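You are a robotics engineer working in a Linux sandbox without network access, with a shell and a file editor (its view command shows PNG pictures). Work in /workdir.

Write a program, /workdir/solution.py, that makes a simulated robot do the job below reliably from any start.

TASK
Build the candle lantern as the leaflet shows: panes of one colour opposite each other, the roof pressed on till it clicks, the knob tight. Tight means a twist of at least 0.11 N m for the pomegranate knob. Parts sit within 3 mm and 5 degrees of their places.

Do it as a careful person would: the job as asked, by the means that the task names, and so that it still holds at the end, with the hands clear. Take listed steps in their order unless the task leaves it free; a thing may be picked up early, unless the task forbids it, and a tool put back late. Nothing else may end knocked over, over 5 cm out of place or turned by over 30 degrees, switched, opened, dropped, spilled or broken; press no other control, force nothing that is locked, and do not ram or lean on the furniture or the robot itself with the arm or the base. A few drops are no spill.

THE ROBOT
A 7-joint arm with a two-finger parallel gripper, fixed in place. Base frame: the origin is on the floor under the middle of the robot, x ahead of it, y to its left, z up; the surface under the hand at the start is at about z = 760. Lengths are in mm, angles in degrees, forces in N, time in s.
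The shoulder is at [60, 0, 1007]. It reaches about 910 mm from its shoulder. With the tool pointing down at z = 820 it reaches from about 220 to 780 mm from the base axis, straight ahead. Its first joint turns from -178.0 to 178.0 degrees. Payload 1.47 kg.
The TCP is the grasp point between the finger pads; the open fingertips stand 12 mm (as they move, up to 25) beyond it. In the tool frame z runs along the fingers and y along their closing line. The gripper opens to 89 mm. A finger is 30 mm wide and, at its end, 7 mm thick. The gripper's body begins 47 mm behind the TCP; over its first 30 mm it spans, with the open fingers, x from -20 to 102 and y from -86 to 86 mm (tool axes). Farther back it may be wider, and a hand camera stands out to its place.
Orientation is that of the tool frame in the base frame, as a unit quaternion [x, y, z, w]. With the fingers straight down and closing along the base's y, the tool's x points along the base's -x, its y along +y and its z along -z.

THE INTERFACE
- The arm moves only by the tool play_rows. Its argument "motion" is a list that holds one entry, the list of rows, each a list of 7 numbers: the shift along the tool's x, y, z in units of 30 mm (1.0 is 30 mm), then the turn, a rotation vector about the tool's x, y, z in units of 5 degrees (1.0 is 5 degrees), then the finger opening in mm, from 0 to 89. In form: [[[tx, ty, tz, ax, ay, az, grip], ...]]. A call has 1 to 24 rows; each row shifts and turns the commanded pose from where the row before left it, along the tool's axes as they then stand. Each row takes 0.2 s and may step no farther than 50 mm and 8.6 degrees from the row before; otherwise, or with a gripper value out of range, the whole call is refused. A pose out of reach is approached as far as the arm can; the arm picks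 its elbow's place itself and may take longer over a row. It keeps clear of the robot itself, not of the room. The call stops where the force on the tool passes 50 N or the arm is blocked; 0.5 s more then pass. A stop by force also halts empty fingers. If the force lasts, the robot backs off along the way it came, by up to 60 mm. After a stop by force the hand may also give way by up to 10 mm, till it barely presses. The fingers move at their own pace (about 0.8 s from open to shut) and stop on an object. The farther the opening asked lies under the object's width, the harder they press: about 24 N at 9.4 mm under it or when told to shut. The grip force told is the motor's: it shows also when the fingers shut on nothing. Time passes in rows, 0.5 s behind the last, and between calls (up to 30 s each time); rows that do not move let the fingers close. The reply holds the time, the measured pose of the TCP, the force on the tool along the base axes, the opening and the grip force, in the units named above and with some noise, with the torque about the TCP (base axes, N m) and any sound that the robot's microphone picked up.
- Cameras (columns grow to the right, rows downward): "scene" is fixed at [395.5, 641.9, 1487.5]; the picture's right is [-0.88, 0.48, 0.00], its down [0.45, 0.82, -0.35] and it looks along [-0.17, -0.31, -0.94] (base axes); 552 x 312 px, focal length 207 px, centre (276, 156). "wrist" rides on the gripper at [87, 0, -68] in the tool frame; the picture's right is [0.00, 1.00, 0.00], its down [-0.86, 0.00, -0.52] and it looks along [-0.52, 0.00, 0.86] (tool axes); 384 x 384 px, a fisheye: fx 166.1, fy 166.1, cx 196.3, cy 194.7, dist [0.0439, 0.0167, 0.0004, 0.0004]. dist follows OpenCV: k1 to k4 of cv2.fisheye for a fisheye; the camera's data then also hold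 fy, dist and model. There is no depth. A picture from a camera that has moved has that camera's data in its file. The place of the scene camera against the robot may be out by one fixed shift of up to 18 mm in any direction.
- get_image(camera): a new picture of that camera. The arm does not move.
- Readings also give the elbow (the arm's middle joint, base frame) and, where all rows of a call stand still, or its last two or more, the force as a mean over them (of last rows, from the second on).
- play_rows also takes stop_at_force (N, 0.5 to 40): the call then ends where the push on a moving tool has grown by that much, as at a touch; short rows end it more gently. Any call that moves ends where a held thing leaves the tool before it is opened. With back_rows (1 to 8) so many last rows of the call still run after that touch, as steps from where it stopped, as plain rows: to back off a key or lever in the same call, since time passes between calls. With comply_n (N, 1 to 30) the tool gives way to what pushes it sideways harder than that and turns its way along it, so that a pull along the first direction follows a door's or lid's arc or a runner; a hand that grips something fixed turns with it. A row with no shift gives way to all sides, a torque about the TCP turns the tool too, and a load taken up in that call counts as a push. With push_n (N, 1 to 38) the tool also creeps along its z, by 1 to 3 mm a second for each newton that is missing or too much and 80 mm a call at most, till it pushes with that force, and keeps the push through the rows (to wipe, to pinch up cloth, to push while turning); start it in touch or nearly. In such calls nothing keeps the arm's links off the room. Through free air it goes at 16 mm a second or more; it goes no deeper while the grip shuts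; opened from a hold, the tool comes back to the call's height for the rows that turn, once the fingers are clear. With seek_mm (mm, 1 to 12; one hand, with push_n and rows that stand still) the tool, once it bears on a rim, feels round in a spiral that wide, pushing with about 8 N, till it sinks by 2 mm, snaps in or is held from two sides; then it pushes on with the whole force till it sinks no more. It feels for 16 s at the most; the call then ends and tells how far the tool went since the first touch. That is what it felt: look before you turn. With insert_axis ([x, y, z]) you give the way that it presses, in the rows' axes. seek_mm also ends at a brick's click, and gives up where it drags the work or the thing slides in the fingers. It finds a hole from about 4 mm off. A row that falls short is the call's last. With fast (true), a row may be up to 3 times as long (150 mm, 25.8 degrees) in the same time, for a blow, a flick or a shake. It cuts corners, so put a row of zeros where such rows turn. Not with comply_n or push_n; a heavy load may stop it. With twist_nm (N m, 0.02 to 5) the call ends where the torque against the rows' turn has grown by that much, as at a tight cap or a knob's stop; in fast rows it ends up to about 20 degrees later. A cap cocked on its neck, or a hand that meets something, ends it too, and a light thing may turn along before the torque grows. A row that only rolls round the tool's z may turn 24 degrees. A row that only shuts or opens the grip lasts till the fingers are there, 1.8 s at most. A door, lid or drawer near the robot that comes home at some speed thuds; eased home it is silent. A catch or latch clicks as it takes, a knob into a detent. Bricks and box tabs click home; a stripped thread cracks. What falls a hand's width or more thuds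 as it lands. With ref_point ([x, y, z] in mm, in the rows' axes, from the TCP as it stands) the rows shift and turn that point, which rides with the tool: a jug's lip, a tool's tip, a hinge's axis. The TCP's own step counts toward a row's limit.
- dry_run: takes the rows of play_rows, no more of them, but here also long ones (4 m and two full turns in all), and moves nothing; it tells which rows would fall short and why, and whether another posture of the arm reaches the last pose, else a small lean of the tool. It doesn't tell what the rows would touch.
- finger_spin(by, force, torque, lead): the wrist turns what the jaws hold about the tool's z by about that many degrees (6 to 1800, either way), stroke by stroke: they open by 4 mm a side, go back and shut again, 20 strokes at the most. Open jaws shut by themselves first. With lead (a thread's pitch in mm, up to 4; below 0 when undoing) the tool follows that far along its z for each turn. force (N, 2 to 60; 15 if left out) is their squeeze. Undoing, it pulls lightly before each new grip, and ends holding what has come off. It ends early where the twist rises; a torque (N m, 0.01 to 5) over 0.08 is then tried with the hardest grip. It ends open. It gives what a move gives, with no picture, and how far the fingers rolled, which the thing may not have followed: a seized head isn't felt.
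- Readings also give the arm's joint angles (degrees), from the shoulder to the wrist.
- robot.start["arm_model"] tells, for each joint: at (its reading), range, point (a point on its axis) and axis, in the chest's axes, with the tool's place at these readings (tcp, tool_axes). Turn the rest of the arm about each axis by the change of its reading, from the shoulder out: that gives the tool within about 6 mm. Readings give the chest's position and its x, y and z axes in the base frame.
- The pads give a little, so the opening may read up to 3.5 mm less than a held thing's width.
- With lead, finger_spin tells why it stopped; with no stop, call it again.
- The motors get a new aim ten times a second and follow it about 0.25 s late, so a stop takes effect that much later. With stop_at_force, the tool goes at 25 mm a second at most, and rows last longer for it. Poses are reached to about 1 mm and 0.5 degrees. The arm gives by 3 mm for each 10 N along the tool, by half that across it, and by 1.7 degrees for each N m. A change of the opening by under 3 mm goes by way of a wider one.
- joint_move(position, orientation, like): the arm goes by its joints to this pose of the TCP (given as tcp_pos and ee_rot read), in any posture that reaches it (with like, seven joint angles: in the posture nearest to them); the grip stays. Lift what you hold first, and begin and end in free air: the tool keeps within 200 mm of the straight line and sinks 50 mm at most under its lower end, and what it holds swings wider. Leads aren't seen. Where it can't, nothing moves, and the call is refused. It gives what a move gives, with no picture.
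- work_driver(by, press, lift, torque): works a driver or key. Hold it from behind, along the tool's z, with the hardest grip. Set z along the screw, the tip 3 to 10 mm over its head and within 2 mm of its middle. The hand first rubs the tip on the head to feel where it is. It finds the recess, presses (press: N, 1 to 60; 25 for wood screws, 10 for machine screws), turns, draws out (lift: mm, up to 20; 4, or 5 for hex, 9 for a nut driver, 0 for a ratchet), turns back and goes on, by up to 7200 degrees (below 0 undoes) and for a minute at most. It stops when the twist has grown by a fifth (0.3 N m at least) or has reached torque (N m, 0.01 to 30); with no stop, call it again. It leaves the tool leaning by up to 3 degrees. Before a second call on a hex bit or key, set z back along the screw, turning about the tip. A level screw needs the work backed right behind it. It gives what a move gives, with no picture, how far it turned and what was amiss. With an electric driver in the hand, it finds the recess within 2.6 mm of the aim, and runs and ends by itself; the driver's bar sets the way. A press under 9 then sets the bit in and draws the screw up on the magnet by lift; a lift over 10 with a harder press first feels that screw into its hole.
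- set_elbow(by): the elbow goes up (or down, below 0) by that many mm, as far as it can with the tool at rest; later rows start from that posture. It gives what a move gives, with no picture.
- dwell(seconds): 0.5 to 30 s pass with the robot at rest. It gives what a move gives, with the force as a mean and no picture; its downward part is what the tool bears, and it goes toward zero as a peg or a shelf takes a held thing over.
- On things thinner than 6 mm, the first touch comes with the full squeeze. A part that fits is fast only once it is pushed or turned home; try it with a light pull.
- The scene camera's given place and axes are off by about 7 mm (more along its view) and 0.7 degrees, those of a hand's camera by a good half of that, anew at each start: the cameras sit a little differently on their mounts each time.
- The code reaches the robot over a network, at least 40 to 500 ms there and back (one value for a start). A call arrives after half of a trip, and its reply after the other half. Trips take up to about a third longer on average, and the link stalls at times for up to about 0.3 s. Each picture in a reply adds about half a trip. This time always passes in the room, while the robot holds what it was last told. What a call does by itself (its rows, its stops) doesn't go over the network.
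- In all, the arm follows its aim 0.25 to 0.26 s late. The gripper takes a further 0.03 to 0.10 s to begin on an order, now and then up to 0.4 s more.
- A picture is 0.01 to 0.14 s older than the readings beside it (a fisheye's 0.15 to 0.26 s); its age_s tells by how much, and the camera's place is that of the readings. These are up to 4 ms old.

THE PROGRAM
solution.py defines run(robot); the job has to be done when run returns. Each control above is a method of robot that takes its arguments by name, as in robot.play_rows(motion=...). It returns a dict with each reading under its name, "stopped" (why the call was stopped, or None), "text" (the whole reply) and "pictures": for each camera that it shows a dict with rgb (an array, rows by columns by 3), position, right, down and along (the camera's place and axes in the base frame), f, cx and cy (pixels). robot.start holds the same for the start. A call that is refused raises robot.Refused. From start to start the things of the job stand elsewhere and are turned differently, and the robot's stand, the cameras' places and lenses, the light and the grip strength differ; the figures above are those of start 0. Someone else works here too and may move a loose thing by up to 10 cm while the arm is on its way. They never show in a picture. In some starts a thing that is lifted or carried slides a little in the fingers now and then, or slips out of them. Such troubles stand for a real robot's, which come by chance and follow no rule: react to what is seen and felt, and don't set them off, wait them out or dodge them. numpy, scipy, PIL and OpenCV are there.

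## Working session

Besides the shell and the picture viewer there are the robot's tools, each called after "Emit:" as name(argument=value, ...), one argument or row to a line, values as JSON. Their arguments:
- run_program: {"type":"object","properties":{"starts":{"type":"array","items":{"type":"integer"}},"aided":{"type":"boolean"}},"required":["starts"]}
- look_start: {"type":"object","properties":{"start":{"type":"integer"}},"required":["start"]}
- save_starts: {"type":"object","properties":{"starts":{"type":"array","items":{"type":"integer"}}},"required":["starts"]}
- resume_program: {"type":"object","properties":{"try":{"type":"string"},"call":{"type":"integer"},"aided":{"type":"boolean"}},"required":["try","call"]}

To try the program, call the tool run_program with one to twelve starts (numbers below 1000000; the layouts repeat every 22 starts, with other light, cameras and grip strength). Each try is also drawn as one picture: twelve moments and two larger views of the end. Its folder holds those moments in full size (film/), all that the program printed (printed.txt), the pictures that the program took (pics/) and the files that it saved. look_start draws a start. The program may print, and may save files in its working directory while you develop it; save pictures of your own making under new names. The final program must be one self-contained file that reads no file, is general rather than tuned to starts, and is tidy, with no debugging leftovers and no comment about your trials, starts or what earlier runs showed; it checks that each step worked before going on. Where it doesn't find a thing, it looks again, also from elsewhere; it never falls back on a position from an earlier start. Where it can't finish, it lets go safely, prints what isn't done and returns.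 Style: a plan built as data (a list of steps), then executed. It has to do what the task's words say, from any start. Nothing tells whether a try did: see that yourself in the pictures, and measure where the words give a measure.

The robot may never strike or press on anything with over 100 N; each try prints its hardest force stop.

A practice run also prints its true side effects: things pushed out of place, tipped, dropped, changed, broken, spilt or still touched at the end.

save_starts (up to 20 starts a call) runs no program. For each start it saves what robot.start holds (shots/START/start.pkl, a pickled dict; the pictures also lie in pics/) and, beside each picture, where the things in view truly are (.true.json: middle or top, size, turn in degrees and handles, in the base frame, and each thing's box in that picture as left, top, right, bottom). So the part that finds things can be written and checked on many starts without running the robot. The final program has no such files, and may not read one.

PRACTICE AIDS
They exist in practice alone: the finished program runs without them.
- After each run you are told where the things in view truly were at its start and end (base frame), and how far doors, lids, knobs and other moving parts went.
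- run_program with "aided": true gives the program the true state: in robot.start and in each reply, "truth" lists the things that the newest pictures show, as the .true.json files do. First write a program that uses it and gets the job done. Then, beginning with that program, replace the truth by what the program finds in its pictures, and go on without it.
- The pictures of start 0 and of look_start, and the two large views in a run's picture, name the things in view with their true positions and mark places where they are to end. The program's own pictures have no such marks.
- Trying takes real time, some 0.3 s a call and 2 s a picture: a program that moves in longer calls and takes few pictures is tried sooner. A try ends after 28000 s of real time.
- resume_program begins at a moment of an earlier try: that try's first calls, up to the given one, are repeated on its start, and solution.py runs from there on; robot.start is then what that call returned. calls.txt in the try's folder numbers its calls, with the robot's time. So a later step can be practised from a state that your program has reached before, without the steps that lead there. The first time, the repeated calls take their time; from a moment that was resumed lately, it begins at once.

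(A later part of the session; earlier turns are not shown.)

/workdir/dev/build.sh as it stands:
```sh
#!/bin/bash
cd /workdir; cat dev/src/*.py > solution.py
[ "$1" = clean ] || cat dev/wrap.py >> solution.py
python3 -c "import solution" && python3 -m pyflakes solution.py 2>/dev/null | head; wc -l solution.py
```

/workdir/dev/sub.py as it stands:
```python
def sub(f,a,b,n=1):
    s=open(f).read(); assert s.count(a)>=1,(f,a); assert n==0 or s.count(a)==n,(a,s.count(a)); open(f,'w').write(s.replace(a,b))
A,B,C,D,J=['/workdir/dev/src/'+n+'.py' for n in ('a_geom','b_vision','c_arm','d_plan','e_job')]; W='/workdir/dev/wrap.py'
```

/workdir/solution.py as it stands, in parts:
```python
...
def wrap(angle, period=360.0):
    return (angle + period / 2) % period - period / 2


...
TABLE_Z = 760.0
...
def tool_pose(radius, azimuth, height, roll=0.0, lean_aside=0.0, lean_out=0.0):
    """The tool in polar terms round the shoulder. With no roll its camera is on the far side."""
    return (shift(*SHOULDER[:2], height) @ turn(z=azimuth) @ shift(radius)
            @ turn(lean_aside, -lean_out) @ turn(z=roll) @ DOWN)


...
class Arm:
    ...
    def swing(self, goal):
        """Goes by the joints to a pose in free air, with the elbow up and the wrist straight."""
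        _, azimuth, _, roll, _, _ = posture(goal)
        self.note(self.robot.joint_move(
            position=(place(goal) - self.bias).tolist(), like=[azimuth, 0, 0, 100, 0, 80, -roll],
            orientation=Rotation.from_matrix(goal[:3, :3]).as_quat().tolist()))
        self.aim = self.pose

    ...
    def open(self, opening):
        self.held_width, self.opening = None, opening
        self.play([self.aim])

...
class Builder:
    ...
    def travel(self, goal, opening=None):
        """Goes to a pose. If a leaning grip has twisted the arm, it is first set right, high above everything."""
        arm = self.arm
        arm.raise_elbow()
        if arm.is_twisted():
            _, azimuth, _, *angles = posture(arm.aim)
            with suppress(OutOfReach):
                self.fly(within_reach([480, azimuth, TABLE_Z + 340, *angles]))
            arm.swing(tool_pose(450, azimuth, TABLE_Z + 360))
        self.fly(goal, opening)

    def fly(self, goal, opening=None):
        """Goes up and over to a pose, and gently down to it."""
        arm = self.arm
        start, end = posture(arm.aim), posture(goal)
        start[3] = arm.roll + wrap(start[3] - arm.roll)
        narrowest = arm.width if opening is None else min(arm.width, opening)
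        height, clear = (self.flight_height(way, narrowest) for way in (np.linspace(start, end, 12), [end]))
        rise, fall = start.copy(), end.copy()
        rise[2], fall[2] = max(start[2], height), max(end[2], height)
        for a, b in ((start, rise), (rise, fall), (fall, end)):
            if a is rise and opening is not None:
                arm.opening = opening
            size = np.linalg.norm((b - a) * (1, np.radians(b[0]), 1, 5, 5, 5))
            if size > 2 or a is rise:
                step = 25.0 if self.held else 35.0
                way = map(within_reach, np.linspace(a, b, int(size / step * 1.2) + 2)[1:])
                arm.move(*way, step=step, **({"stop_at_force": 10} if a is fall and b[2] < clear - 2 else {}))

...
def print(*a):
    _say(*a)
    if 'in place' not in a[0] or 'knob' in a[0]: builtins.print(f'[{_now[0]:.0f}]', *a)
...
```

Emit:
resume_program(
  try="038_start52",
  call=88,
  aided=true,
)

```text
start 52: the program ran to its end; ended at 236 s after 7 calls; force stops 0; side effects: none; picture: runs/039_start52/film.png
truly, at the start (base frame, mm): lantern frame middle [408.0, 193.0, 819.0], turned 116.0 degrees; lantern candle middle [337.0, -212.0, 790.0], turned 74.0 degrees; red glass pane middle [356.0, 463.0, 821.0], turned -88.0 degrees; green glass pane middle [414.0, 466.0, 821.0], turned -88.0 degrees; red glass pane middle [530.0, 471.0, 821.0], turned -88.0 degrees; green glass pane middle [472.0, 468.0, 821.0], turned -88.0 degrees; lantern roof middle [490.0, -100.0, 802.0], turned -82.0 degrees; pomegranate knob middle [453.0, 39.0, 775.0], turned 159.0 degrees; lantern roof board middle [445.0, -90.0, 764.0], turned -90.0 degrees; lantern leaflet middle [767.0, 6.0, 893.0], turned -94.0 degrees
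truly, at the end (base frame, mm): lantern frame middle [408.0, 193.0, 819.0], turned 116.0 degrees; lantern candle middle [354.0, -150.0, 795.0], turned 167.0 degrees; red glass pane middle [356.0, 463.0, 821.0], turned -88.0 degrees; green glass pane middle [414.0, 466.0, 821.0], turned -88.0 degrees; red glass pane middle [530.0, 471.0, 821.0], turned -88.0 degrees; green glass pane middle [472.0, 468.0, 821.0], turned -88.0 degrees; lantern roof middle [490.0, -100.0, 802.0], turned -82.0 degrees; pomegranate knob middle [453.0, 39.0, 775.0], turned 159.0 degrees; lantern roof board middle [445.0, -90.0, 764.0], turned -90.0 degrees; spoon rest middle [625.0, -270.0, 774.0], turned -6.0 degrees; sponge middle [375.0, -480.0, 776.0]; lantern leaflet middle [767.0, 6.0, 893.0], turned -94.0 degrees
[0] start [4.4, -43.5, -55.8, 177.7, -154.4, 26.0, 121.2] [319.8 -26.9 853.1  -2.9  -3.2  54.3]
[231] [-38.9, -22.8, 11.8, 150.4, 5.4, 52.1, 55.7] [330.1 -27.1 900.5 -59.9  -0.2  -0.1]
[236] [-19.7, -22.6, -7.1, 150.4, -3.6, 52.1, -57.2] [330.5 -27.  901.4  60.3  -0.2  -0. ]
[0] start [4.4, -43.5, -55.8, 177.7, -154.4, 26.0, 121.2] [319.8 -26.9 853.1  -2.9  -3.2  54.3]
[217]    elbow None -> [-22.8, -30.8, -6.3, 174.0, -169.7, 18.2, 168.4] None
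[226]    SWING [-68.8, -19.8, 28.6, 120.5, -144.0, -25.9, 147.7] [ 479.9  -27.  1100.8   -2.8   -2.7   54.3] -> [-34.1, -4.8, 6.7, 97.2, 0.7, 87.6, -0.5] [ 449.6  -26.9 1119.6   -0.     0.2   -0.1]
[231] [-38.9, -22.8, 11.8, 150.4, 5.4, 52.1, 55.7] [330.1 -27.1 900.5 -59.9  -0.2  -0.1]
[236] [-19.7, -22.6, -7.1, 150.4, -3.6, 52.1, -57.2] [330.5 -27.  901.4  60.3  -0.2  -0. ]
```

Emit:
resume_program(
  try="038_start52",
  call=131,
  aided=true,
)

```text
start 52: the program ran to its end; ended at 313 s after 7 calls; force stops 0; side effects: none; picture: runs/040_start52/film.png
truly, at the start (base frame, mm): lantern frame middle [408.0, 193.0, 819.0], turned 116.0 degrees; lantern candle middle [337.0, -212.0, 790.0], turned 74.0 degrees; red glass pane middle [356.0, 463.0, 821.0], turned -88.0 degrees; green glass pane middle [414.0, 466.0, 821.0], turned -88.0 degrees; red glass pane middle [530.0, 471.0, 821.0], turned -88.0 degrees; green glass pane middle [472.0, 468.0, 821.0], turned -88.0 degrees; lantern roof middle [490.0, -100.0, 802.0], turned -82.0 degrees; pomegranate knob middle [453.0, 39.0, 775.0], turned 159.0 degrees; lantern roof board middle [445.0, -90.0, 764.0], turned -90.0 degrees; lantern leaflet middle [767.0, 6.0, 893.0], turned -94.0 degrees
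truly, at the end (base frame, mm): lantern frame middle [408.0, 193.0, 819.0], turned 116.0 degrees; lantern candle middle [407.0, 193.0, 800.0], turned -143.0 degrees; red glass pane middle [356.0, 463.0, 821.0], turned -88.0 degrees; green glass pane middle [414.0, 466.0, 821.0], turned -88.0 degrees; red glass pane middle [530.0, 471.0, 821.0], turned -88.0 degrees; green glass pane middle [472.0, 468.0, 821.0], turned -88.0 degrees; lantern roof middle [490.0, -100.0, 802.0], turned -82.0 degrees; pomegranate knob middle [453.0, 39.0, 775.0], turned 159.0 degrees; lantern roof board middle [445.0, -90.0, 764.0], turned -90.0 degrees; glass pane board middle [443.0, 467.0, 773.0], turned -88.0 degrees; lantern leaflet middle [767.0, 6.0, 893.0], turned -94.0 degrees
[0] start [-97.1, -71.6, 77.3, 110.9, -111.6, -94.7, 175.3] [397.6  29.  920.6 -55.2   0.    0.2]
[307] [21.7, -22.4, 7.1, 150.6, 3.6, 51.7, 56.7] [330.4  29.  899.  -59.6   0.2  -0. ]
[313] [42.2, -23.0, -12.8, 150.3, -6.5, 52.4, -54.2] [330.3  29.1 902.1  59.5  -0.1   0. ]
[0] start [-97.1, -71.6, 77.3, 110.9, -111.6, -94.7, 175.3] [397.6  29.  920.6 -55.2   0.    0.2]
[295]    elbow None -> [-97.1, -71.6, 77.3, 110.9, -111.6, -94.7, 175.3] None
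[296]    REACH [-97.4, -71.4, 77.0, 110.3, -111.8, -95.0, 175.4] [409.0, 192.3, 924.0]
[302]    SWING [-97.4, -71.4, 77.0, 110.3, -111.8, -95.0, 175.4] [398.5  28.9 924.  -55.1  -0.2   0.2] -> [24.4, -4.7, 4.4, 96.9, 0.3, 87.7, -0.1] [ 450.    29.1 1120.5   -0.2   -0.1   -0. ]
[307] [21.7, -22.4, 7.1, 150.6, 3.6, 51.7, 56.7] [330.4  29.  899.  -59.6   0.2  -0. ]
[313] [42.2, -23.0, -12.8, 150.3, -6.5, 52.4, -54.2] [330.3  29.1 902.1  59.5  -0.1   0. ]
```

```bash
cd /workdir/dev; python3 - <<'E'
from sub import *
sub(J,'''            arm.swing(tool_pose(450, azimuth, TABLE_Z + 360))
''','''            with suppress(self.robot.Refused):
                arm.swing(tool_pose(450, azimuth, TABLE_Z + 360))
''')
sub(J,'''        start[3] = arm.roll + wrap(start[3] - arm.roll)
''','''        if abs(start[3]) > 90:
            start[3] = arm.roll + wrap(start[3] - arm.roll)
''')
E
cd ..; dev/build.sh clean; python3 - <<'E'
import ast,re,collections
s=open('solution.py').read(); t=ast.parse(s)
names=collections.Counter(n.id for n in ast.walk(t) if isinstance(n,ast.Name) and isinstance(n.ctx,ast.Load))
attrs=collections.Counter(n.attr for n in ast.walk(t) if isinstance(n,ast.Attribute) and isinstance(n.ctx,ast.Load))
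for n in ast.walk(t):
    if isinstance(n,(ast.FunctionDef,ast.ClassDef)) and not names[n.name] and not attrs[n.name]: print('unused def',n.name)
    if isinstance(n,ast.Name) and isinstance(n.ctx,ast.Store) and not names[n.id] and n.id!='_': print('unused name',n.id,n.lineno)
    if isinstance(n,ast.Attribute) and isinstance(n.ctx,ast.Store) and not attrs[n.attr]: print('unused attr',n.attr)
    if isinstance(n,(ast.Import,ast.ImportFrom)):
        for a in n.names:
            if not names[a.asname or a.name]: print('unused import',a.name)
    if isinstance(n,ast.FunctionDef):
        used={x.id for x in ast.walk(n) if isinstance(x,ast.Name) and isinstance(x.ctx,ast.Load)}
        for a in n.args.args:
            if a.arg not in used and a.arg!='self': print('unused arg',n.name,a.arg)
        for x in ast.walk(n):
            if isinstance(x,ast.Name) and isinstance(x.ctx,ast.Store) and x.id not in used and x.id!='_': print('unused local',n.name,x.id)
print([i+1 for i,l in enumerate(s.split('\n')) if len(l)>120])
print(re.findall(r'.*\b(?:open\(|pickle|truth|start \d|trial).*',s))
E
sed -n '/^# -* the plan/,/def look(self)/p' solution.py
```

```text
1524 solution.py
[]
['                trial = nudged(thing, scale * move, np.eye(3))', '                score = likeness(trial, pictures, others)', '                    thing, best = trial, score', '    def open(self, opening):', '        self.open(0.0)', '            self.open(width - squeeze)', '        self.arm.open(parting(grip))', '        self.arm.open(ROOF_GRIP.opening)', '            arm.open(TURNING_GRIP.opening)', '        self.arm.open(min(self.arm.width + 12, FULL_OPENING))']
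# ---------------------------------------------------------------- the plan

# A seat's `mouth` lies that high above it. Where a part catches on the mouth, the `nudges` are tried.
# It goes in tipped by `tip` about its y axis, and is turned upright once it is in.
Entry = namedtuple("Entry", "mouth nudges tip")

# Each step sets a `part` on its `seat` on a `base`. The part looks alike at its `turns` about its axis,
# and the fingers fit its seat at the `seat_turns`. `grips` bring it there; `regrips` stand it up first.
Step = namedtuple("Step", "name part base seat entry turns seat_turns grips regrips")

ANY_TURN, QUARTERS, HALVES = range(0, 360, 15), range(0, 360, 90), (0, 180)
ALL_ROUND = [(0, 0), (0, 0)] + [apply(turn(z=a), (r, 0, 0))[:2] for r in (1.5, 3) for a in (0, 180, 90, 270)]
SLANTS = range(-125, 126, 5)

RING = Entry(RING_TOP - FRAME_FLOOR, ALL_ROUND, 0)
GROOVES = Entry(POST_TOP - FRAME_FLOOR, [(0, 0), (1.2, 0), (-1.2, 0), (2.5, 0), (-2.5, 0), (0, 2.5), (0, -2.5),
                                         (4, 0), (-4, 0), (5.5, 0), (-5.5, 0)], 0)
POSTS = Entry(ROOF_LIP, ALL_ROUND, 0)
STUD = Entry(STUD_TOP - CHIMNEY_TOP, [(0, 0)], 0)
SLOT = Entry(HOLDER_HEIGHT, [(0, sign * k * 0.6) for k in (0, 1, 0.5, 2, 1.5, 3, 2.5, 4, 5, 6) for sign in (1, -1)], 4)

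CANDLE_GRIPS = [
    grip_at(CANDLE_HEIGHT, depth, CANDLE_WIDTH, opening, cost=(34 - depth) / 8 + (64 - opening) / 8)
    for depth in (34, 22) for opening in (64, 52)]
CANDLE_REGRIPS = [
    grip_at(height, depth, CANDLE_WIDTH, 60, slant, cost=(14 - depth) / 4 + abs(height - 30) / 8)
    for slant in SLANTS for depth in (14, 10, 7) for height in (30, 17, 40)] + [
    grip_at(CANDLE_HEIGHT / 2, -3, CANDLE_HEIGHT, opening, swing=(90, 0, 0), cost=8 + (72 - opening) / 4)
    for opening in (72, 62)]
PANE_GRIPS = [
    grip_at(PANE_HEIGHT - 14 + higher, 20, PANE_THICKNESS, 26, slant, along=along, cost=(along / 15) ** 2 + higher / 4)
    for slant in range(-50, 51, 5) for along in (0, -10, 10, -20, 20) for higher in (0, 6)]
PANE_REGRIPS = [
    grip_at(PANE_HEIGHT - 30, 10, PANE_WIDTH, FULL_OPENING, slant, swing=(0, 0, 90))
    for slant in range(-50, 51, 10)] + [
    grip_at(height, (beyond - 15 * np.cos(np.radians(slant))) / abs(np.sin(np.radians(slant))), PANE_WIDTH,
            FULL_OPENING, slant, swing=(0, 0, 90), cost=(14 - beyond) / 3 + abs(height - 56) / 8, clearance=clearance)
    for slant in (-90, -75, -65, -60, -50, 50, 60, 65, 75, 90) for height in (56, 70, 44)
    for beyond, clearance in ((14, 1.5), (8, 1.5), (4, -4))]
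ROOF_GRIP = grip_at(CHIMNEY_FOOT, -2.5, CHIMNEY_WIDTH, 56)
ROOF_REGRIPS = fitting(ROOF, [
    grip_at(height, depth, CHIMNEY_WIDTH, 50, slant, cost=(height - 50 + 16 - depth) / 6)
    for slant in SLANTS for depth in (16, 8, 0) for height in (50, 54, 58)])
KNOB_GRIPS = [
    grip_at(KNOB_WAIST, depth, KNOB_WIDTH, opening, cost=(16 - depth) / 3 + (52 - opening) / 8)
    for depth in (16, 8) for opening in (52, 42)]
KNOB_REGRIPS = [
    grip_at(KNOB_WAIST, depth, KNOB_WIDTH, 50, slant, aside, cost=(11 - depth) / 2 + abs(aside) / 8)
    for slant in SLANTS for depth in (11, 8, 6) for aside in (0, -4, 4)] + [
    grip_at(19.6, depth, KNOB_LENGTH, 54, slant, swing=(rest, 0, 0), cost=(11 - depth) / 2 + 4)
    for slant in range(-50, 51, 10) for depth in (11, 6) for rest in (73, 117)]
TURNING_GRIP = grip_at(KNOB_WAIST, 9, KNOB_WIDTH, ROOF_GRIP.opening)


def pane_step(name, part, side):
    seat = turn(z=side) @ shift(0, GROOVE_OFFSET, FRAME_FLOOR)
    return Step(name, part, "frame", seat, GROOVES, HALVES, HALVES, PANE_GRIPS, PANE_REGRIPS)


PLAN = [
    Step("candle", CANDLE, "frame", shift(z=FRAME_FLOOR), RING, ANY_TURN, QUARTERS, CANDLE_GRIPS, CANDLE_REGRIPS),
    pane_step("first red pane", RED_PANE, 0),
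    pane_step("second red pane", RED_PANE, 180),
    pane_step("first green pane", GREEN_PANE, 90),
    pane_step("second green pane", GREEN_PANE, 270),
    Step("roof", ROOF, "frame", shift(z=POST_TOP - ROOF_LIP), POSTS, QUARTERS, QUARTERS, [ROOF_GRIP], ROOF_REGRIPS),
    Step("knob", KNOB, "roof", shift(z=CHIMNEY_TOP), STUD, ANY_TURN, ANY_TURN, KNOB_GRIPS, KNOB_REGRIPS),
]

ATTEMPTS = 10
KNOB_PUSH, KNOB_TORQUE, KNOB_PITCH, STROKE, OVERRUN = 4, 0.18, 1.25, 192, 4
LIKELY, FAIR, SURE = 0.35, 0.5, 0.6
LOWEST_FLIGHT = TABLE_Z + 130
LONGEST_SLIDE = 40
SURVEYS = [(430, (-22, 14, 50, 86)), (520, (-40, -4, 32, 68, 104))]


# ------------------------------------------------------------- the builder

def wound_back(knob, grip):
    """The knob's pose turned about its axis so that the wrist has a whole stroke before it."""
    return knob @ turn(z=STROKE / 2 - posture(knob @ grip.pose)[3])


class Builder:
    """Keeps track of where things are, and carries out the steps."""

    def __init__(self, robot):
        self.robot = robot
        self.arm = Arm(robot)
        self.camera = Camera(robot.start["pictures"]["wrist"], self.arm.reading)
        self.things = {}
        self.boards = {}
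        self.built = ["frame"]
        self.lantern_top = TABLE_Z + POST_TOP
        self.held = None
        self.taken_from = None
        self.lost_at = {}
        self.knob_tight = False
        self.margin = 0

    def others(self, name, around=None):
        """The known things apart from this one; with a point, only those near it."""
        return [thing for key, thing in self.things.items()
                if key != name and (around is None or apart(thing.middle, around) < 260)]

    def seat(self, step):
        return self.things[step.base].pose @ step.seat

    # ---- moving about

    def flight_height(self, way, opening):
        """The lowest height at which the hand and its load clear everything along these polar terms."""
        tools = [within_reach(terms) for terms in way]
        tops = [self.lantern_top if name == "frame" else thing.points[:, 2].max()
                for name, thing in self.things.items() if min(apart(thing.middle, place(t)) for t in tools) < 220]
        level = max([LOWEST_FLIGHT] + [top + (LONGEST_SLIDE if self.held else 14) for top in tops])
        body = np.vstack([hand(round(opening)).points] + ([self.held.points] if self.held else []))
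        return level - min((body @ tool[2, :3]).min() for tool in tools)

    def travel(self, goal, opening=None):
        """Goes to a pose. If a leaning grip has twisted the arm, it is first set right, high above everything."""
        arm = self.arm
        arm.raise_elbow()
        if arm.is_twisted():
            _, azimuth, _, *angles = posture(arm.aim)
            with suppress(OutOfReach):
                self.fly(within_reach([480, azimuth, TABLE_Z + 340, *angles]))
            with suppress(self.robot.Refused):
                arm.swing(tool_pose(450, azimuth, TABLE_Z + 360))
        self.fly(goal, opening)

    def fly(self, goal, opening=None):
        """Goes up and over to a pose, and gently down to it."""
        arm = self.arm
        start, end = posture(arm.aim), posture(goal)
        if abs(start[3]) > 90:
            start[3] = arm.roll + wrap(start[3] - arm.roll)
        narrowest = arm.width if opening is None else min(arm.width, opening)
        height, clear = (self.flight_height(way, narrowest) for way in (np.linspace(start, end, 12), [end]))
        rise, fall = start.copy(), end.copy()
        rise[2], fall[2] = max(start[2], height), max(end[2], height)
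        for a, b in ((start, rise), (rise, fall), (fall, end)):
            if a is rise and opening is not None:
                arm.opening = opening
            size = np.linalg.norm((b - a) * (1, np.radians(b[0]), 1, 5, 5, 5))
            if size > 2 or a is rise:
                step = 25.0 if self.held else 35.0
                way = map(within_reach, np.linspace(a, b, int(size / step * 1.2) + 2)[1:])
                arm.move(*way, step=step, **({"stop_at_force": 10} if a is fall and b[2] < clear - 2 else {}))

    # ---- looking

    def look(self):
```

```bash
cd /workdir && wc -l solution.py && cat dev/build.sh && ls runs | tail -5 && sed -n 1,120p solution.py
```

```text
1524 solution.py
#!/bin/bash
cd /workdir; cat dev/src/*.py > solution.py
[ "$1" = clean ] || cat dev/wrap.py >> solution.py
python3 -c "import solution" && python3 -m pyflakes solution.py 2>/dev/null | head; wc -l solution.py
038_start55
038_start56
038_start57
039_start52
040_start52
"""Builds the candle lantern: candle, red panes, green panes, roof, knob.

Parts are found by matching their shapes against pictures of the wrist camera,
whose mount is first calibrated on the lantern's frame. Poses are 4x4 matrices
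in the base frame; lengths are in mm, angles in degrees, forces in N.
"""
import re
from collections import namedtuple
from contextlib import suppress
from functools import cached_property, lru_cache
from itertools import product

import cv2
import numpy as np
from scipy.ndimage import gaussian_filter1d, map_coordinates, maximum_filter
from scipy.spatial import ConvexHull
from scipy.spatial.transform import Rotation


class Trouble(Exception):
    """A step did not go as it should."""


class Bump(Trouble):
    """The hand met something where there should have been room."""


class OutOfReach(Trouble):
    """The arm fell short of a pose."""


class Missing(Trouble):
    """A thing was not found, wherever it was looked for."""


# ---------------------------------------------------------------- geometry

def shift(x=0.0, y=0.0, z=0.0):
    pose = np.eye(4)
    pose[:3, 3] = x, y, z
    return pose


def turn(x=0.0, y=0.0, z=0.0):
    """The pose that turns by this rotation vector."""
    pose = np.eye(4)
    pose[:3, :3] = cv2.Rodrigues(np.radians(np.array([x, y, z], float)))[0]
    return pose


def inverse(pose):
    return np.linalg.inv(pose)


def place(pose):
    return pose[:3, 3]


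def apply(pose, points):
    return np.asarray(points, float) @ pose[:3, :3].T + place(pose)


def rotation_vector(pose):
    return Rotation.from_matrix(pose[:3, :3]).as_rotvec(degrees=True)


def turned_about(point, vector):
    return shift(*point) @ turn(*vector) @ shift(*-np.asarray(point, float))


def wrap(angle, period=360.0):
    return (angle + period / 2) % period - period / 2


def bearing(vector):
    return np.degrees(np.arctan2(vector[1], vector[0]))


def tilt(pose):
    return np.degrees(np.arccos(np.clip(pose[2, 2], -1, 1)))


def apart(a, b):
    """The level distance between two points."""
    return np.hypot(a[0] - b[0], a[1] - b[1])


def box(x, y, z):
    return np.array(list(product(x, y, z)), float)


def square_stack(*layers):
    """The corners of centred squares, each given as (half side, height)."""
    return np.vstack([box((-h, h), (-h, h), (z,)) for h, z in layers])


def round_stack(*layers):
    """Points on centred circles, each given as (radius, height)."""
    a = np.radians(np.arange(0, 360, 15))
    return np.vstack([np.c_[r * np.cos(a), r * np.sin(a), np.full(len(a), z)] for r, z in layers])


def four_times(points):
    return [apply(turn(z=a), points) for a in (0, 90, 180, 270)]


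# ------------------------------------------------------------------ shapes

class Shape:
    """A rigid body as coloured convex solids."""

    def __init__(self, *solids):
        self.colours = [colour for colour, _ in solids]
        self.solids = [points for _, points in solids]
        self.points = np.vstack(self.solids)
        self.starts = np.cumsum([0] + [len(s) for s in self.solids])
        self.centres = np.array([s.mean(0) for s in self.solids])
        self.faces = [np.unique(ConvexHull(s).equations.round(5), axis=0) for s in self.solids]

    @cached_property
```

```bash
cd /workdir && sed -n 120,620p solution.py
```

```text
    @cached_property
    def skin(self):
        """Points about 5 mm apart all over the surface."""
        clouds = [self.points]
        for solid, faces in zip(self.solids, self.faces):
            grid = box(*[np.linspace(a, b, int((b - a) / 5) + 2) for a, b in zip(solid.min(0), solid.max(0))])
            clouds.append(grid[abs((grid @ faces[:, :3].T + faces[:, 3]).max(1) + 1.5) < 2])
        return np.vstack(clouds)


class Part(Shape):
    """A shape that is looked for, with z up from the middle of its foot.

    A disc of radius `core` round its middle shows its main colour. `rests` lists the
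    ways it can lie: each a slant, with the turns about the vertical that are worth trying.
    `slack` is how far its height and its slant may differ from these."""

    def __init__(self, colour, middle, core, rests, slack, *solids):
        super().__init__(*solids)
        self.colour, self.core, self.rests, self.slack = colour, core, rests, slack
        self.middle = np.array([0.0, 0.0, middle])


class Thing(namedtuple("Thing", "shape pose")):
    """A shape at a pose."""

    @property
    def middle(self):
        return apply(self.pose, self.shape.middle)

    @property
    def points(self):
        return apply(self.pose, self.shape.points)

    @property
    def skin(self):
        return apply(self.pose, self.shape.skin)

    def moved(self, motion):
        return Thing(self.shape, motion @ self.pose)

    def gap(self, points):
        """How near these points come to the thing."""
        local = apply(inverse(self.pose), points).T
        return min((f[:, :3] @ local + f[:, 3:]).max(0).min(initial=np.inf) for f in self.shape.faces)

    def depths(self, eye, rays):
        """For each solid, how far from the eye these rays enter it."""
        eye, rays = apply(inverse(self.pose), eye), rays @ self.pose[:3, :3]
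        for faces in self.shape.faces:
            slope = rays @ faces[:, :3].T + 1e-12
            crossing = -(faces[:, :3] @ eye + faces[:, 3]) / slope
            enter, leave = np.where(slope < 0, crossing, 0).max(-1), np.where(slope > 0, crossing, np.inf).min(-1)
            yield np.where(enter < leave, enter, np.inf)


TABLE_Z = 760.0
SHOULDER = np.array([60.0, 0.0, 1007.0])
NEAREST, FARTHEST = 230.0, 840.0
BOARD_HEIGHT, HOLDER_HEIGHT = 9.0, 18.0
FRAME_FLOOR, RING_TOP, POST_TOP, GROOVE_OFFSET = 14.0, 23.0, 119.0, 47.0
PANE_WIDTH, PANE_THICKNESS, PANE_HEIGHT = 84.0, 3.0, 104.0
CANDLE_WIDTH, CANDLE_HEIGHT = 40.0, 52.0
ROOF_LIP, CHIMNEY_FOOT, CHIMNEY_TOP, STUD_TOP, CHIMNEY_WIDTH = 9.0, 40.0, 59.3, 66.0, 36.0
KNOB_WIDTH, KNOB_WAIST, KNOB_LENGTH = 30.0, 20.5, 42.0

ROUND, SQUARE, OBLONG, ANY_WAY = [0], range(0, 90, 15), range(0, 180, 12), range(0, 360, 20)

FRAME = Part(
    "dark", FRAME_FLOOR, 60, [(0, SQUARE)], (1, 0.05),
    ("dark", square_stack((62.7, 6.5), (62.7, 11.7))),
    *[("dark", p) for p in four_times(box((37.9, 51.1), (42.9, 51.1), (11.7, POST_TOP)))],
    *[("dark", p) for p in four_times(box((42.9, 51.1), (37.9, 51.1), (11.7, POST_TOP)))],
    ("brass", round_stack((25, RING_TOP - 1), (25, RING_TOP))),
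    ("dark", round_stack((21.3, RING_TOP), (21.3, RING_TOP + 0.1))))
ROOF = Part(
    "dark", 25, 50, [(0, SQUARE), (129, ANY_WAY)], (5, 4),
    ("dark", square_stack((60.2, 8.7), (60.2, 11.1), (18, CHIMNEY_FOOT))),
    ("dark", square_stack((17.8, CHIMNEY_FOOT), (17.8, CHIMNEY_TOP))),
    ("dark", square_stack((42, 0), (42, ROOF_LIP))),
    ("brass", round_stack((4, CHIMNEY_TOP), (4, STUD_TOP))))
CANDLE = Part(
    "red", CANDLE_HEIGHT / 2, 16, [(0, ROUND), (90, ANY_WAY)], (5, 8),
    ("green", round_stack((20, 0), (20, 11))),
    (None, round_stack((20, 11), (20, 17))),
    ("red", round_stack((20, 17), (20, CANDLE_HEIGHT))))
KNOB = Part(
    "brass", KNOB_WAIST, 12, [(0, ROUND), (73, ANY_WAY), (117, ANY_WAY)], (5, 1),
    ("brass", round_stack((8, 0), (8, 10))),
    ("brass", round_stack((8, 9.5), (12, 13), (14, 16.5), (15, KNOB_WAIST), (14.4, 24.5), (12.2, 30), (4, 34.4))),
    ("brass", round_stack((4, 34.4), (6, 40))))
GLASS = box((-PANE_WIDTH / 2, PANE_WIDTH / 2), (-PANE_THICKNESS / 2, PANE_THICKNESS / 2), (0, PANE_HEIGHT))
RED_PANE, GREEN_PANE = (
    Part(colour, PANE_HEIGHT / 2, 35, [(90, OBLONG)], (8, 8), (colour, GLASS)) for colour in ("red", "green"))
PANES = (RED_PANE, GREEN_PANE)
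BOARD = Part("blue", 8, 130, [(0, OBLONG)], (1, 0.05), ("blue", box((-100, 100), (-130, 130), (7, BOARD_HEIGHT))))
SLOT_PITCH = 58.0
SLOTS = [shift(0, k * SLOT_PITCH, BOARD_HEIGHT) for k in (-1.5, -0.5, 0.5, 1.5)]
HOLDERS = Part(
    "brass", HOLDER_HEIGHT, 130, [], None,
    *[("brass", apply(slot, box((-50, 50), (-10, 10), (0, HOLDER_HEIGHT)))) for slot in SLOTS])
RACK = Part(
    "blue", 8, 130, [(0, OBLONG)], (1, 0.05), ("blue", BOARD.points),
    *[(None, holder) for holder in HOLDERS.solids], *[(None, apply(slot, GLASS)) for slot in SLOTS])

FULL_OPENING = 89.0


def fingertip(opening):
    """How far the fingertips stand beyond the TCP: they swing on links 55 mm long."""
    return np.sqrt(55 ** 2 - (opening / 2 - 9) ** 2) - 30.5


@lru_cache(None)
def hand(opening, with_wrist=True):
    """The fingers, their links and the palm in the tool frame, and the camera and wrist behind them."""
    tip, inner = fingertip(opening), opening / 2
    boxes = [((-21, 21), (-58, 58), (-75, -46))]
    for outer, z in ((7, (tip - 17, tip)), (13, (tip - 40, tip - 17)),
                     (22, (tip - 54, tip - 38)), (58 - inner / 3, (-75, tip - 54))):
        boxes += [((-15, 15), (inner, inner + outer), z), ((-15, 15), (-inner - outer, -inner), z)]
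    if with_wrist:
        boxes += [((-36, 36), (-62, 62), (-75, -61)), ((-58, 58), (-66, 66), (-150, -71)),
                  ((-78, -40), (-34, 34), (-165, -92)), ((72, 110), (-16, 16), (-98, -58)),
                  ((40, 92), (-10, 10), (-135, -88)), ((-54, 54), (-54, 54), (-200, -150)),
                  ((-85, 85), (-85, 85), (-290, -200))]
    else:
        boxes += [((-200, 30), (-200, 200), (-300, -48))]
    return Shape(*[(None, box(*ranges)) for ranges in boxes])


# ------------------------------------------------------------------ vision

def ramp(value, low, high):
    return np.clip((value - low) / (high - low), 0, 1)


def camera_pose(data):
    u, _, v = np.linalg.svd(np.array([data["right"], data["down"], data["along"]], float).T)
    pose = shift(*data["position"])
    pose[:3, :3] = u @ v
    return pose


class Camera:
    """The wrist's fisheye: its lens, its told mount, the correction of that mount,
    and the gain that makes the room's usual colour white."""

    def __init__(self, data, tool):
        self.focal = np.array([data["f"], data["fy"]], float)
        self.centre = np.array([data["cx"], data["cy"]], float)
        self.distortion = np.array(data["dist"], float)
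        self.mount = inverse(tool) @ camera_pose(data)
        self.correction = np.eye(4)
        self.gain = np.ones(3)
        rows, columns = data["rgb"].shape[:2]
        pixels = np.dstack(np.meshgrid(np.arange(columns), np.arange(rows))).astype(float)
        self.pixel_rays = self.rays(pixels).astype(np.float32)
        self.rim = np.linalg.norm(pixels - self.centre, axis=2) > 0.5 * columns

    def learn_mount(self, pictures):
        """Tells the mount from the readings' own offset: the one turns with the tool, the other does not."""
        sums = np.vstack([np.c_[p.reading[:3, :3], np.eye(3)] for p in pictures] + [0.3 * np.eye(6)[3:]])
        offsets = np.concatenate([place(p.told) - place(p.reading) for p in pictures] + [np.zeros(3)])
        turns = [rotation_vector(inverse(p.reading) @ p.told) for p in pictures]
        self.mount = shift(*np.linalg.lstsq(sums, offsets, rcond=None)[0][:3]) @ turn(*np.mean(turns, axis=0))

    def balance(self, pictures):
        colours = np.vstack([p.rgb[p.open > 0] for p in pictures]) + 1.0
        total = colours.sum(1, keepdims=True)
        self.gain = 1 / (np.median(colours / total, axis=0) * np.median(total))

    def _stretch(self, angle):
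        return 1 + np.polyval([*self.distortion[::-1], 0], angle ** 2)

    def pixels(self, points):
        off = np.hypot(points[..., 0], points[..., 1]) + 1e-9
        angle = np.arctan2(off, points[..., 2])
        return points[..., :2] * (angle * self._stretch(angle) / off)[..., None] * self.focal + self.centre

    def rays(self, pixels):
        flat = (pixels - self.centre) / self.focal
        off = np.linalg.norm(flat, axis=-1, keepdims=True) + 1e-9
        angle = off
        for _ in range(12):
            angle = off / self._stretch(angle)
        return np.concatenate([flat * np.sin(angle) / off, np.cos(angle)], axis=-1)

    def blind(self, opening):
        """The pixels that show the hand itself, or nothing."""
        body = Thing(hand(round(opening), with_wrist=False), inverse(self.mount @ self.correction))
        hidden = np.min(list(body.depths(np.zeros(3), self.pixel_rays[::2, ::2])), axis=0) < np.inf
        hidden = cv2.resize(hidden.astype(np.uint8), self.rim.shape[::-1], interpolation=cv2.INTER_NEAREST)
        return cv2.dilate(hidden | self.rim, np.ones((5, 5), np.uint8)) > 0


class Picture:
    """A wrist picture. For each colour, `match` tells how surely a pixel has it,
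    and `signal` is a channel that falls off at the outline of a thing of that colour."""

    def __init__(self, camera, data, reading, opening):
        self.camera, self.reading = camera, reading
        self.told = camera_pose(data)
        self.rgb = data["rgb"]
        self.open = (~camera.blind(opening)).astype(np.float32)

    @cached_property
    def signal(self):
        r, g, b = np.moveaxis((self.rgb * self.camera.gain).astype(np.float32), 2, 0)
        return {"dark": -(r + g + b) / 3, "red": r - 2 * g + b, "green": 2 * g - r - b,
                "brass": g - b, "blue": b - r}

    @cached_property
    def match(self):
        light = -self.signal["dark"]
        magenta, yellow, cool = (self.signal[c] / (3 * light + 0.2) for c in ("red", "brass", "blue"))
        redder = -cool - yellow
        return {
            "dark": ramp(light, 0.9, 0.65) * ramp(cool, 0.02, 0.05) * ramp(abs(magenta), 0.08, 0.04)
            * ramp(cool * light, 0.1, 0.07),
            "red": ramp(magenta, 0.08, 0.18) * ramp(redder, 0.0, 0.05),
            "green": ramp(-magenta, 0.05, 0.13) * ramp(-redder, 0.04, 0.08),
            "brass": ramp(yellow, 0.04, 0.1) * ramp(redder, -0.07, -0.04),
            "blue": ramp(cool, 0.08, 0.11) * ramp(abs(magenta), 0.08, 0.04)}

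    @property
    def tool(self):
        return self.told @ inverse(self.camera.mount)

    @property
    def pose(self):
        return self.told @ self.camera.correction

    def pixels(self, points):
        pose = self.pose
        return self.camera.pixels((points - place(pose)) @ pose[:3, :3])

    def rays(self, pixels):
        return self.camera.rays(pixels) @ self.pose[:3, :3].T

    def sample(self, image, pixels):
        return map_coordinates(image, [pixels[..., 1], pixels[..., 0]], order=1)

    def overlap(self, thing, others=()):
        """How well the colours within and around a thing's silhouette agree with it
        (1 at best), and the weight that this judgement deserves."""
        shape, eye = thing.shape, place(self.told)
        pixels = self.pixels(thing.points)
        low = np.clip(pixels.min(0) - 4, 0, None).astype(int)
        high = np.minimum(pixels.max(0) + 5, self.open.shape[::-1]).astype(int)
        if (high - low < 3).any():
            return 0.0, 0.0
        layers = []
        for owner in (thing, *others):
            corners = ((self.pixels(owner.points) - low) * 16).astype(np.int32)
            distances = np.linalg.norm(apply(owner.pose, owner.shape.centres) - eye, axis=1)
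            for i, colour in enumerate(owner.shape.colours):
                label = 1 + shape.colours.index(colour) if owner is thing else 255
                layers.append((distances[i], label, corners[owner.shape.starts[i]:owner.shape.starts[i + 1]]))
        window = np.s_[low[1]:high[1], low[0]:high[0]]
        seen = self.open[window]
        labels = np.zeros(seen.shape, np.uint8)
        for _, label, corners in sorted(layers, key=lambda layer: -layer[0]):
            cv2.fillConvexPoly(labels, cv2.convexHull(corners), label, shift=4)
        agreement, weight = 0.0, 1e-6
        for colour in set(shape.colours) - {None}:
            inside = (labels == 1 + shape.colours.index(colour)) * seen
            area = inside.sum()
            if area > 0:
                agreement += (inside * self.match[colour][window]).sum() / np.sqrt(area)
                weight += np.sqrt(area)
        own = ((labels > 0) & (labels < 255)).astype(np.uint8)
        halo = cv2.dilate(own, np.ones((5, 5), np.uint8)) * (labels == 0) * seen
        spill = (halo * self.match[shape.colour][window]).sum() / (halo.sum() + 1)
        return agreement / weight - 0.5 * spill, weight

    def outline(self, thing, others=()):
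        """For each solid of a thing, its colour and points along its visible outline: their
        places in the thing's frame, their pixels and their outward directions in the picture."""
        eye = place(self.pose)
        ahead = (thing.middle - eye) / np.linalg.norm(thing.middle - eye)
        across = np.cross(ahead, self.pose[:3, 1])
        axes = np.array([across, np.cross(ahead, across), ahead]).T
        for index, (colour, solid) in enumerate(zip(thing.shape.colours, thing.shape.solids)):
            local = (apply(thing.pose, solid) - eye) @ axes
            if colour is None or local[:, 2].min() < 5:
                continue
            order = cv2.convexHull((local[:, :2] / local[:, 2:]).astype(np.float32), returnPoints=False)[:, 0]
            corners = solid[np.r_[order, order[0]]]
            steps = np.linalg.norm(np.diff(self.pixels(apply(thing.pose, corners)), axis=0), axis=1)
            run = np.r_[0, np.cumsum(steps)]
            marks = np.arange(1.0, max(run[-1], 2), 2.0)
            points, beside = (np.array([np.interp(m, run, c) for c in corners.T]).T for m in (marks, marks + 0.05))
            pixels = self.pixels(apply(thing.pose, points))
            along = self.pixels(apply(thing.pose, beside)) - pixels
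            outward = along[:, ::-1] * (1, -1) / (np.linalg.norm(along, axis=1, keepdims=True) + 1e-12)
            outward *= np.sign(np.sum((pixels - pixels.mean(0)) * outward))
            probes = pixels + outward * np.array([-1.5, 0.4, 1.7, 3.0])[:, None, None]
            keep = (self.sample(self.open, probes) > 0.99).all(0)
            rays, distance = self.rays(probes[1:]), np.linalg.norm(apply(thing.pose, points) - eye, axis=1)
            for owner in (thing, *others):
                for i, depth in enumerate(owner.depths(eye, rays)):
                    if owner is not thing or i != index:
                        keep &= (depth >= (np.inf if owner.shape.colours[i] == colour else distance - 1)).all(0)
            yield colour, points[keep], pixels[keep], outward[keep]

    def edges(self, thing, reach, others=()):
        """Looks up to `reach` pixels to either side of a thing's outline for its true edge.
        Returns the outline's points and outward directions, the edge's pixels and where one was found."""
        results = [(np.zeros((0, 3)), np.zeros((0, 2)), np.zeros((0, 2)), np.zeros(0, bool))]
        offsets = np.arange(-reach - 1.5, reach + 1.51, 0.25)
        for colour, points, pixels, outward in self.outline(thing, others):
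            profile = self.sample(self.signal[colour], pixels[:, None] + outward[:, None] * offsets[:, None])
            fall = -4 * gaussian_filter1d(profile, 2.5, axis=1, order=1, mode="nearest")
            before, here, after = fall[:, 4:-6], fall[:, 5:-5], fall[:, 6:-4]
            merit = here * (here >= before) * (here > after) * np.exp(-0.5 * (offsets[5:-5] / (reach + 0.5)) ** 2)
            best = np.arange(len(points)), merit.argmax(1)
            curve = np.minimum(before[best] - 2 * here[best] + after[best], -1e-6)
            offset = offsets[5:-5][best[1]] + np.clip(0.125 * (before[best] - after[best]) / curve, -0.25, 0.25)
            seen = (merit[best] > 0) & (here[best] > 0.04)
            results.append((points, outward, pixels + outward * offset[:, None], seen))
        return [np.concatenate(column) for column in zip(*results)]


def likeness(thing, pictures, others=()):
    scores, weights = np.array([p.overlap(thing, others) for p in pictures]).T
    return scores @ weights / (weights.sum() + 3)


def nudged(thing, step, axes):
    """The thing shifted along and turned about these axes, round its middle."""
    return thing.moved(shift(*axes @ step[:3]) @ turned_about(thing.middle, axes @ step[3:]))


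def climb(thing, pictures, steps, others=(), rounds=3):
    """Moves a thing in ever finer steps for as long as its likeness grows."""
    best = likeness(thing, pictures, others)
    moves = [sign * row for row in np.diag(np.array(steps, float)) if row.any() for sign in (1, -1)]
    for scale in 0.5 ** np.arange(rounds):
        for _ in range(6):
            before = best
            for move in moves:
                trial = nudged(thing, scale * move, np.eye(3))
                score = likeness(trial, pictures, others)
                if score > best + 1e-3:
                    thing, best = trial, score
            if best == before:
                break
    return best, thing


def colour_spots(pictures, colour, height, radius, around, within, count):
    """The places near a point where most of a level disc at this height shows the colour."""
    cell = max(3.0, radius / 6)
    ticks = np.arange(-within - 2 * radius, within + 2 * radius, cell)
    x, y = np.meshgrid(around[0] + ticks, around[1] + ticks)
    grid = np.dstack([x, y, np.full(x.shape, height)])
    votes, weights = 0.0, 0.02
    for picture in pictures:
        pixels, eye = picture.pixels(grid), place(picture.pose)
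        weight = picture.sample(picture.open, pixels) * ((eye[2] - height) / np.linalg.norm(grid - eye, axis=2)) ** 4
        votes, weights = votes + weight * picture.sample(picture.match[colour], pixels), weights + weight
    share, around_it = (cv2.GaussianBlur(votes / weights, (0, 0), k * radius / cell) for k in (0.55, 1.2))
    share -= 0.6 * around_it
    distance = apart((x, y), SHOULDER)
    allowed = (apart((x, y), around) < within) & (distance > NEAREST) & (distance < FARTHEST)
    peaks = np.argwhere((share == maximum_filter(share, int(radius / cell) + 2)) & (share > 0.08) & allowed)
    return [grid[i, j] for i, j in sorted(peaks, key=lambda ij: -share[tuple(ij)])[:count]]


def fit(thing, pictures, spread, others=(), axes=np.eye(3), mount_spread=None):
    """Lays a thing's outline onto the edges in the pictures. `spread` tells how far it may be off,
    along and about the axes; with `mount_spread` the camera's mount is corrected as well.
    Returns the share of its outline that then lies on an edge, and the thing."""
    camera = pictures[0].camera
    distance = min(np.linalg.norm(thing.middle - place(p.told)) for p in pictures)
    widest = np.clip(1.5 * max(spread[:3]) * camera.focal[0] / distance, 3, 12)
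    stiffness = 1 / (np.r_[spread, np.zeros(6) if mount_spread is None else mount_spread, 0.3] + 1e-5) ** 2
    gone = np.zeros(13)
    for reach in np.geomspace(widest, 1.5, 4 if widest < 6 else 6):
        found = [p.edges(thing, reach, others) for p in pictures]
        for _ in range(3):
            rows, misses = [], []
            for picture, (points, outward, pixels, seen) in zip(pictures, found):
                points, eye = apply(thing.pose, points), picture.pose
                model = picture.pixels(points)
                slope = np.array([((picture.pixels(points + d) - model) * outward).sum(1) / 0.01
                                  for d in 0.01 * np.eye(3)]).T
                rows.append(np.hstack([
                    slope @ axes, np.radians(np.cross(points - thing.middle, slope)) @ axes,
                    -slope @ eye[:3, :3], -np.radians(np.cross(points - place(eye), slope)) @ eye[:3, :3],
                    np.ones((len(points), 1))]))
                misses.append(np.where(seen, ((model - pixels) * outward).sum(1) + gone[12], 1e3))
            jacobian, miss = np.vstack(rows), np.concatenate(misses)
            weighted = jacobian.T * (1 + (4 * miss / reach) ** 2) ** -2 / 0.5 ** 2
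            step = -np.linalg.solve(weighted @ jacobian + np.diag(stiffness), weighted @ miss + stiffness * gone)
            gone += step
            thing = nudged(thing, step[:6], axes)
            if mount_spread is not None:
                camera.correction = camera.correction @ shift(*step[6:9]) @ turn(*step[9:12])
    return np.sum(abs(miss) < 0.8) / (len(miss) + 5), thing


def search(shape, pictures, around, within, others=(), count=8):
    """Things of this shape that rest near a point, each with its merit (1 at best), best first."""
    found = []
    for spot in colour_spots(pictures, shape.colour, TABLE_Z + shape.middle[2], shape.core, around, within, count):
        for slant, yaws in shape.rests:
            rest = turn(x=slant) @ shift(*-shape.middle)
            rest = shift(*spot[:2], TABLE_Z + 2 - apply(rest, shape.points)[:, 2].min()) @ rest
            guesses = [Thing(shape, turned_about(spot, (0, 0, yaw)) @ rest) for yaw in yaws]
            best = np.argmax([likeness(guess, pictures, others) for guess in guesses])
            found += [settle(guesses[i], pictures, others) for i in {best, (best + len(yaws) // 2) % len(yaws)}]
    # A highlight can pull the fit by colour aside, so the best find is also tried from around it.
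    found += [align(thing.moved(shift(*aside)), pictures, others, shape.core / 4, *shape.slack)
              for _, thing in ranked(found)[:1] for aside in four_times((shape.core / 8, 0, 0))]
    return ranked(found)


def settle(guess, pictures, others=()):
    """Fits a rough guess, first by its colours and then by its edges. Returns its merit, and it."""
    shape = guess.shape
    step, (rise, slant) = shape.core / 4, shape.slack
    _, thing = climb(guess, pictures, (step, step, min(rise, 4), 0, 0, 10), others)
    if shape.colour != "dark" and slant > 1:
        _, thing = climb(thing, pictures, (2, 2, 2, slant, slant, 4), others)
    return align(thing, pictures, others, step, rise, slant)


def align(guess, pictures, others, step=2, rise=3, slant=2):
    """Fits a close guess by the edges in the clearest pictures. Returns its merit, and it."""
    share, thing = fit(guess, clearest(guess, pictures), (step, step, rise, slant, slant, 8), others)
    return (share + likeness(thing, pictures, others)) / 2, thing


def settle_upright(guess, pictures, others):
    """Fits a pane that stands in a slot: it can shift and turn, and sway a little."""
    _, pane = climb(guess, pictures, (4, 4, 0, 0, 0, 3), others)
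    share, pane = fit(pane, clearest(pane, pictures), (4, 4, 0.5, 1.5, 0.1, 3), others, axes=pane.pose[:3, :3])
    return (share + likeness(pane, pictures, others)) / 2, pane


def clearest(thing, pictures):
    return sorted(pictures, key=lambda picture: -picture.overlap(thing)[1])[:2]


def ranked(found):
    return sorted(found, key=lambda entry: -entry[0])


def distinct(found):
    """The best of these finds at each place, best first."""
    kept = []
    for merit, thing in ranked(found):
        if all(apart(thing.middle, other.middle) > 30 for _, other in kept):
            kept.append((merit, thing))
    return kept


# --------------------------------------------------------------------- arm

DOWN = turn(x=180)
FULL_STRETCH, FULL_ROLL = 640.0, 150.0


def stretch(tool):
    """How far the arm has to stretch, from shoulder to wrist, for this pose of the tool."""
    wrist = apply(tool, (0, 0, -247)) - SHOULDER
    along = wrist @ tool[:3, 2]
    return np.hypot(along, np.sqrt(max(wrist @ wrist - along ** 2, 0)) - 76)


def tool_pose(radius, azimuth, height, roll=0.0, lean_aside=0.0, lean_out=0.0):
    """The tool in polar terms round the shoulder. With no roll its camera is on the far side."""
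    return (shift(*SHOULDER[:2], height) @ turn(z=azimuth) @ shift(radius)
            @ turn(lean_aside, -lean_out) @ turn(z=roll) @ DOWN)


def posture(tool):
    """The inverse of tool_pose."""
    azimuth = bearing(place(tool) - SHOULDER)
    local = turn(z=-azimuth) @ tool
    lean = np.array([local[1, 2], local[0, 2]])
    lean *= (180 - tilt(local)) / (np.linalg.norm(lean) + 1e-9)
    roll = bearing((turn(-lean[0], lean[1]) @ local)[:3, 0])
    return np.array([apart(place(tool), SHOULDER), azimuth, tool[2, 3], roll, *lean])


def within_reach(terms):
    """The pose for these polar terms, leaning outward as far as it takes to reach it."""
    terms = np.array(terms, float)
    while stretch(tool_pose(*terms)) > FULL_STRETCH + 2 and terms[5] < 60:
        terms[5] += 1
    return tool_pose(*terms)


def between(start, goal, step, degrees=7.0):
    """Evenly spaced poses on the straight way from one pose to another."""
    way, spin = place(goal) - place(start), rotation_vector(inverse(start) @ goal)
    count = int(max(np.linalg.norm(way) / step, np.linalg.norm(spin) / degrees)) + 1
    return [shift(*share * way) @ start @ turn(*share * spin) for share in np.arange(1, count + 1) / count]
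```

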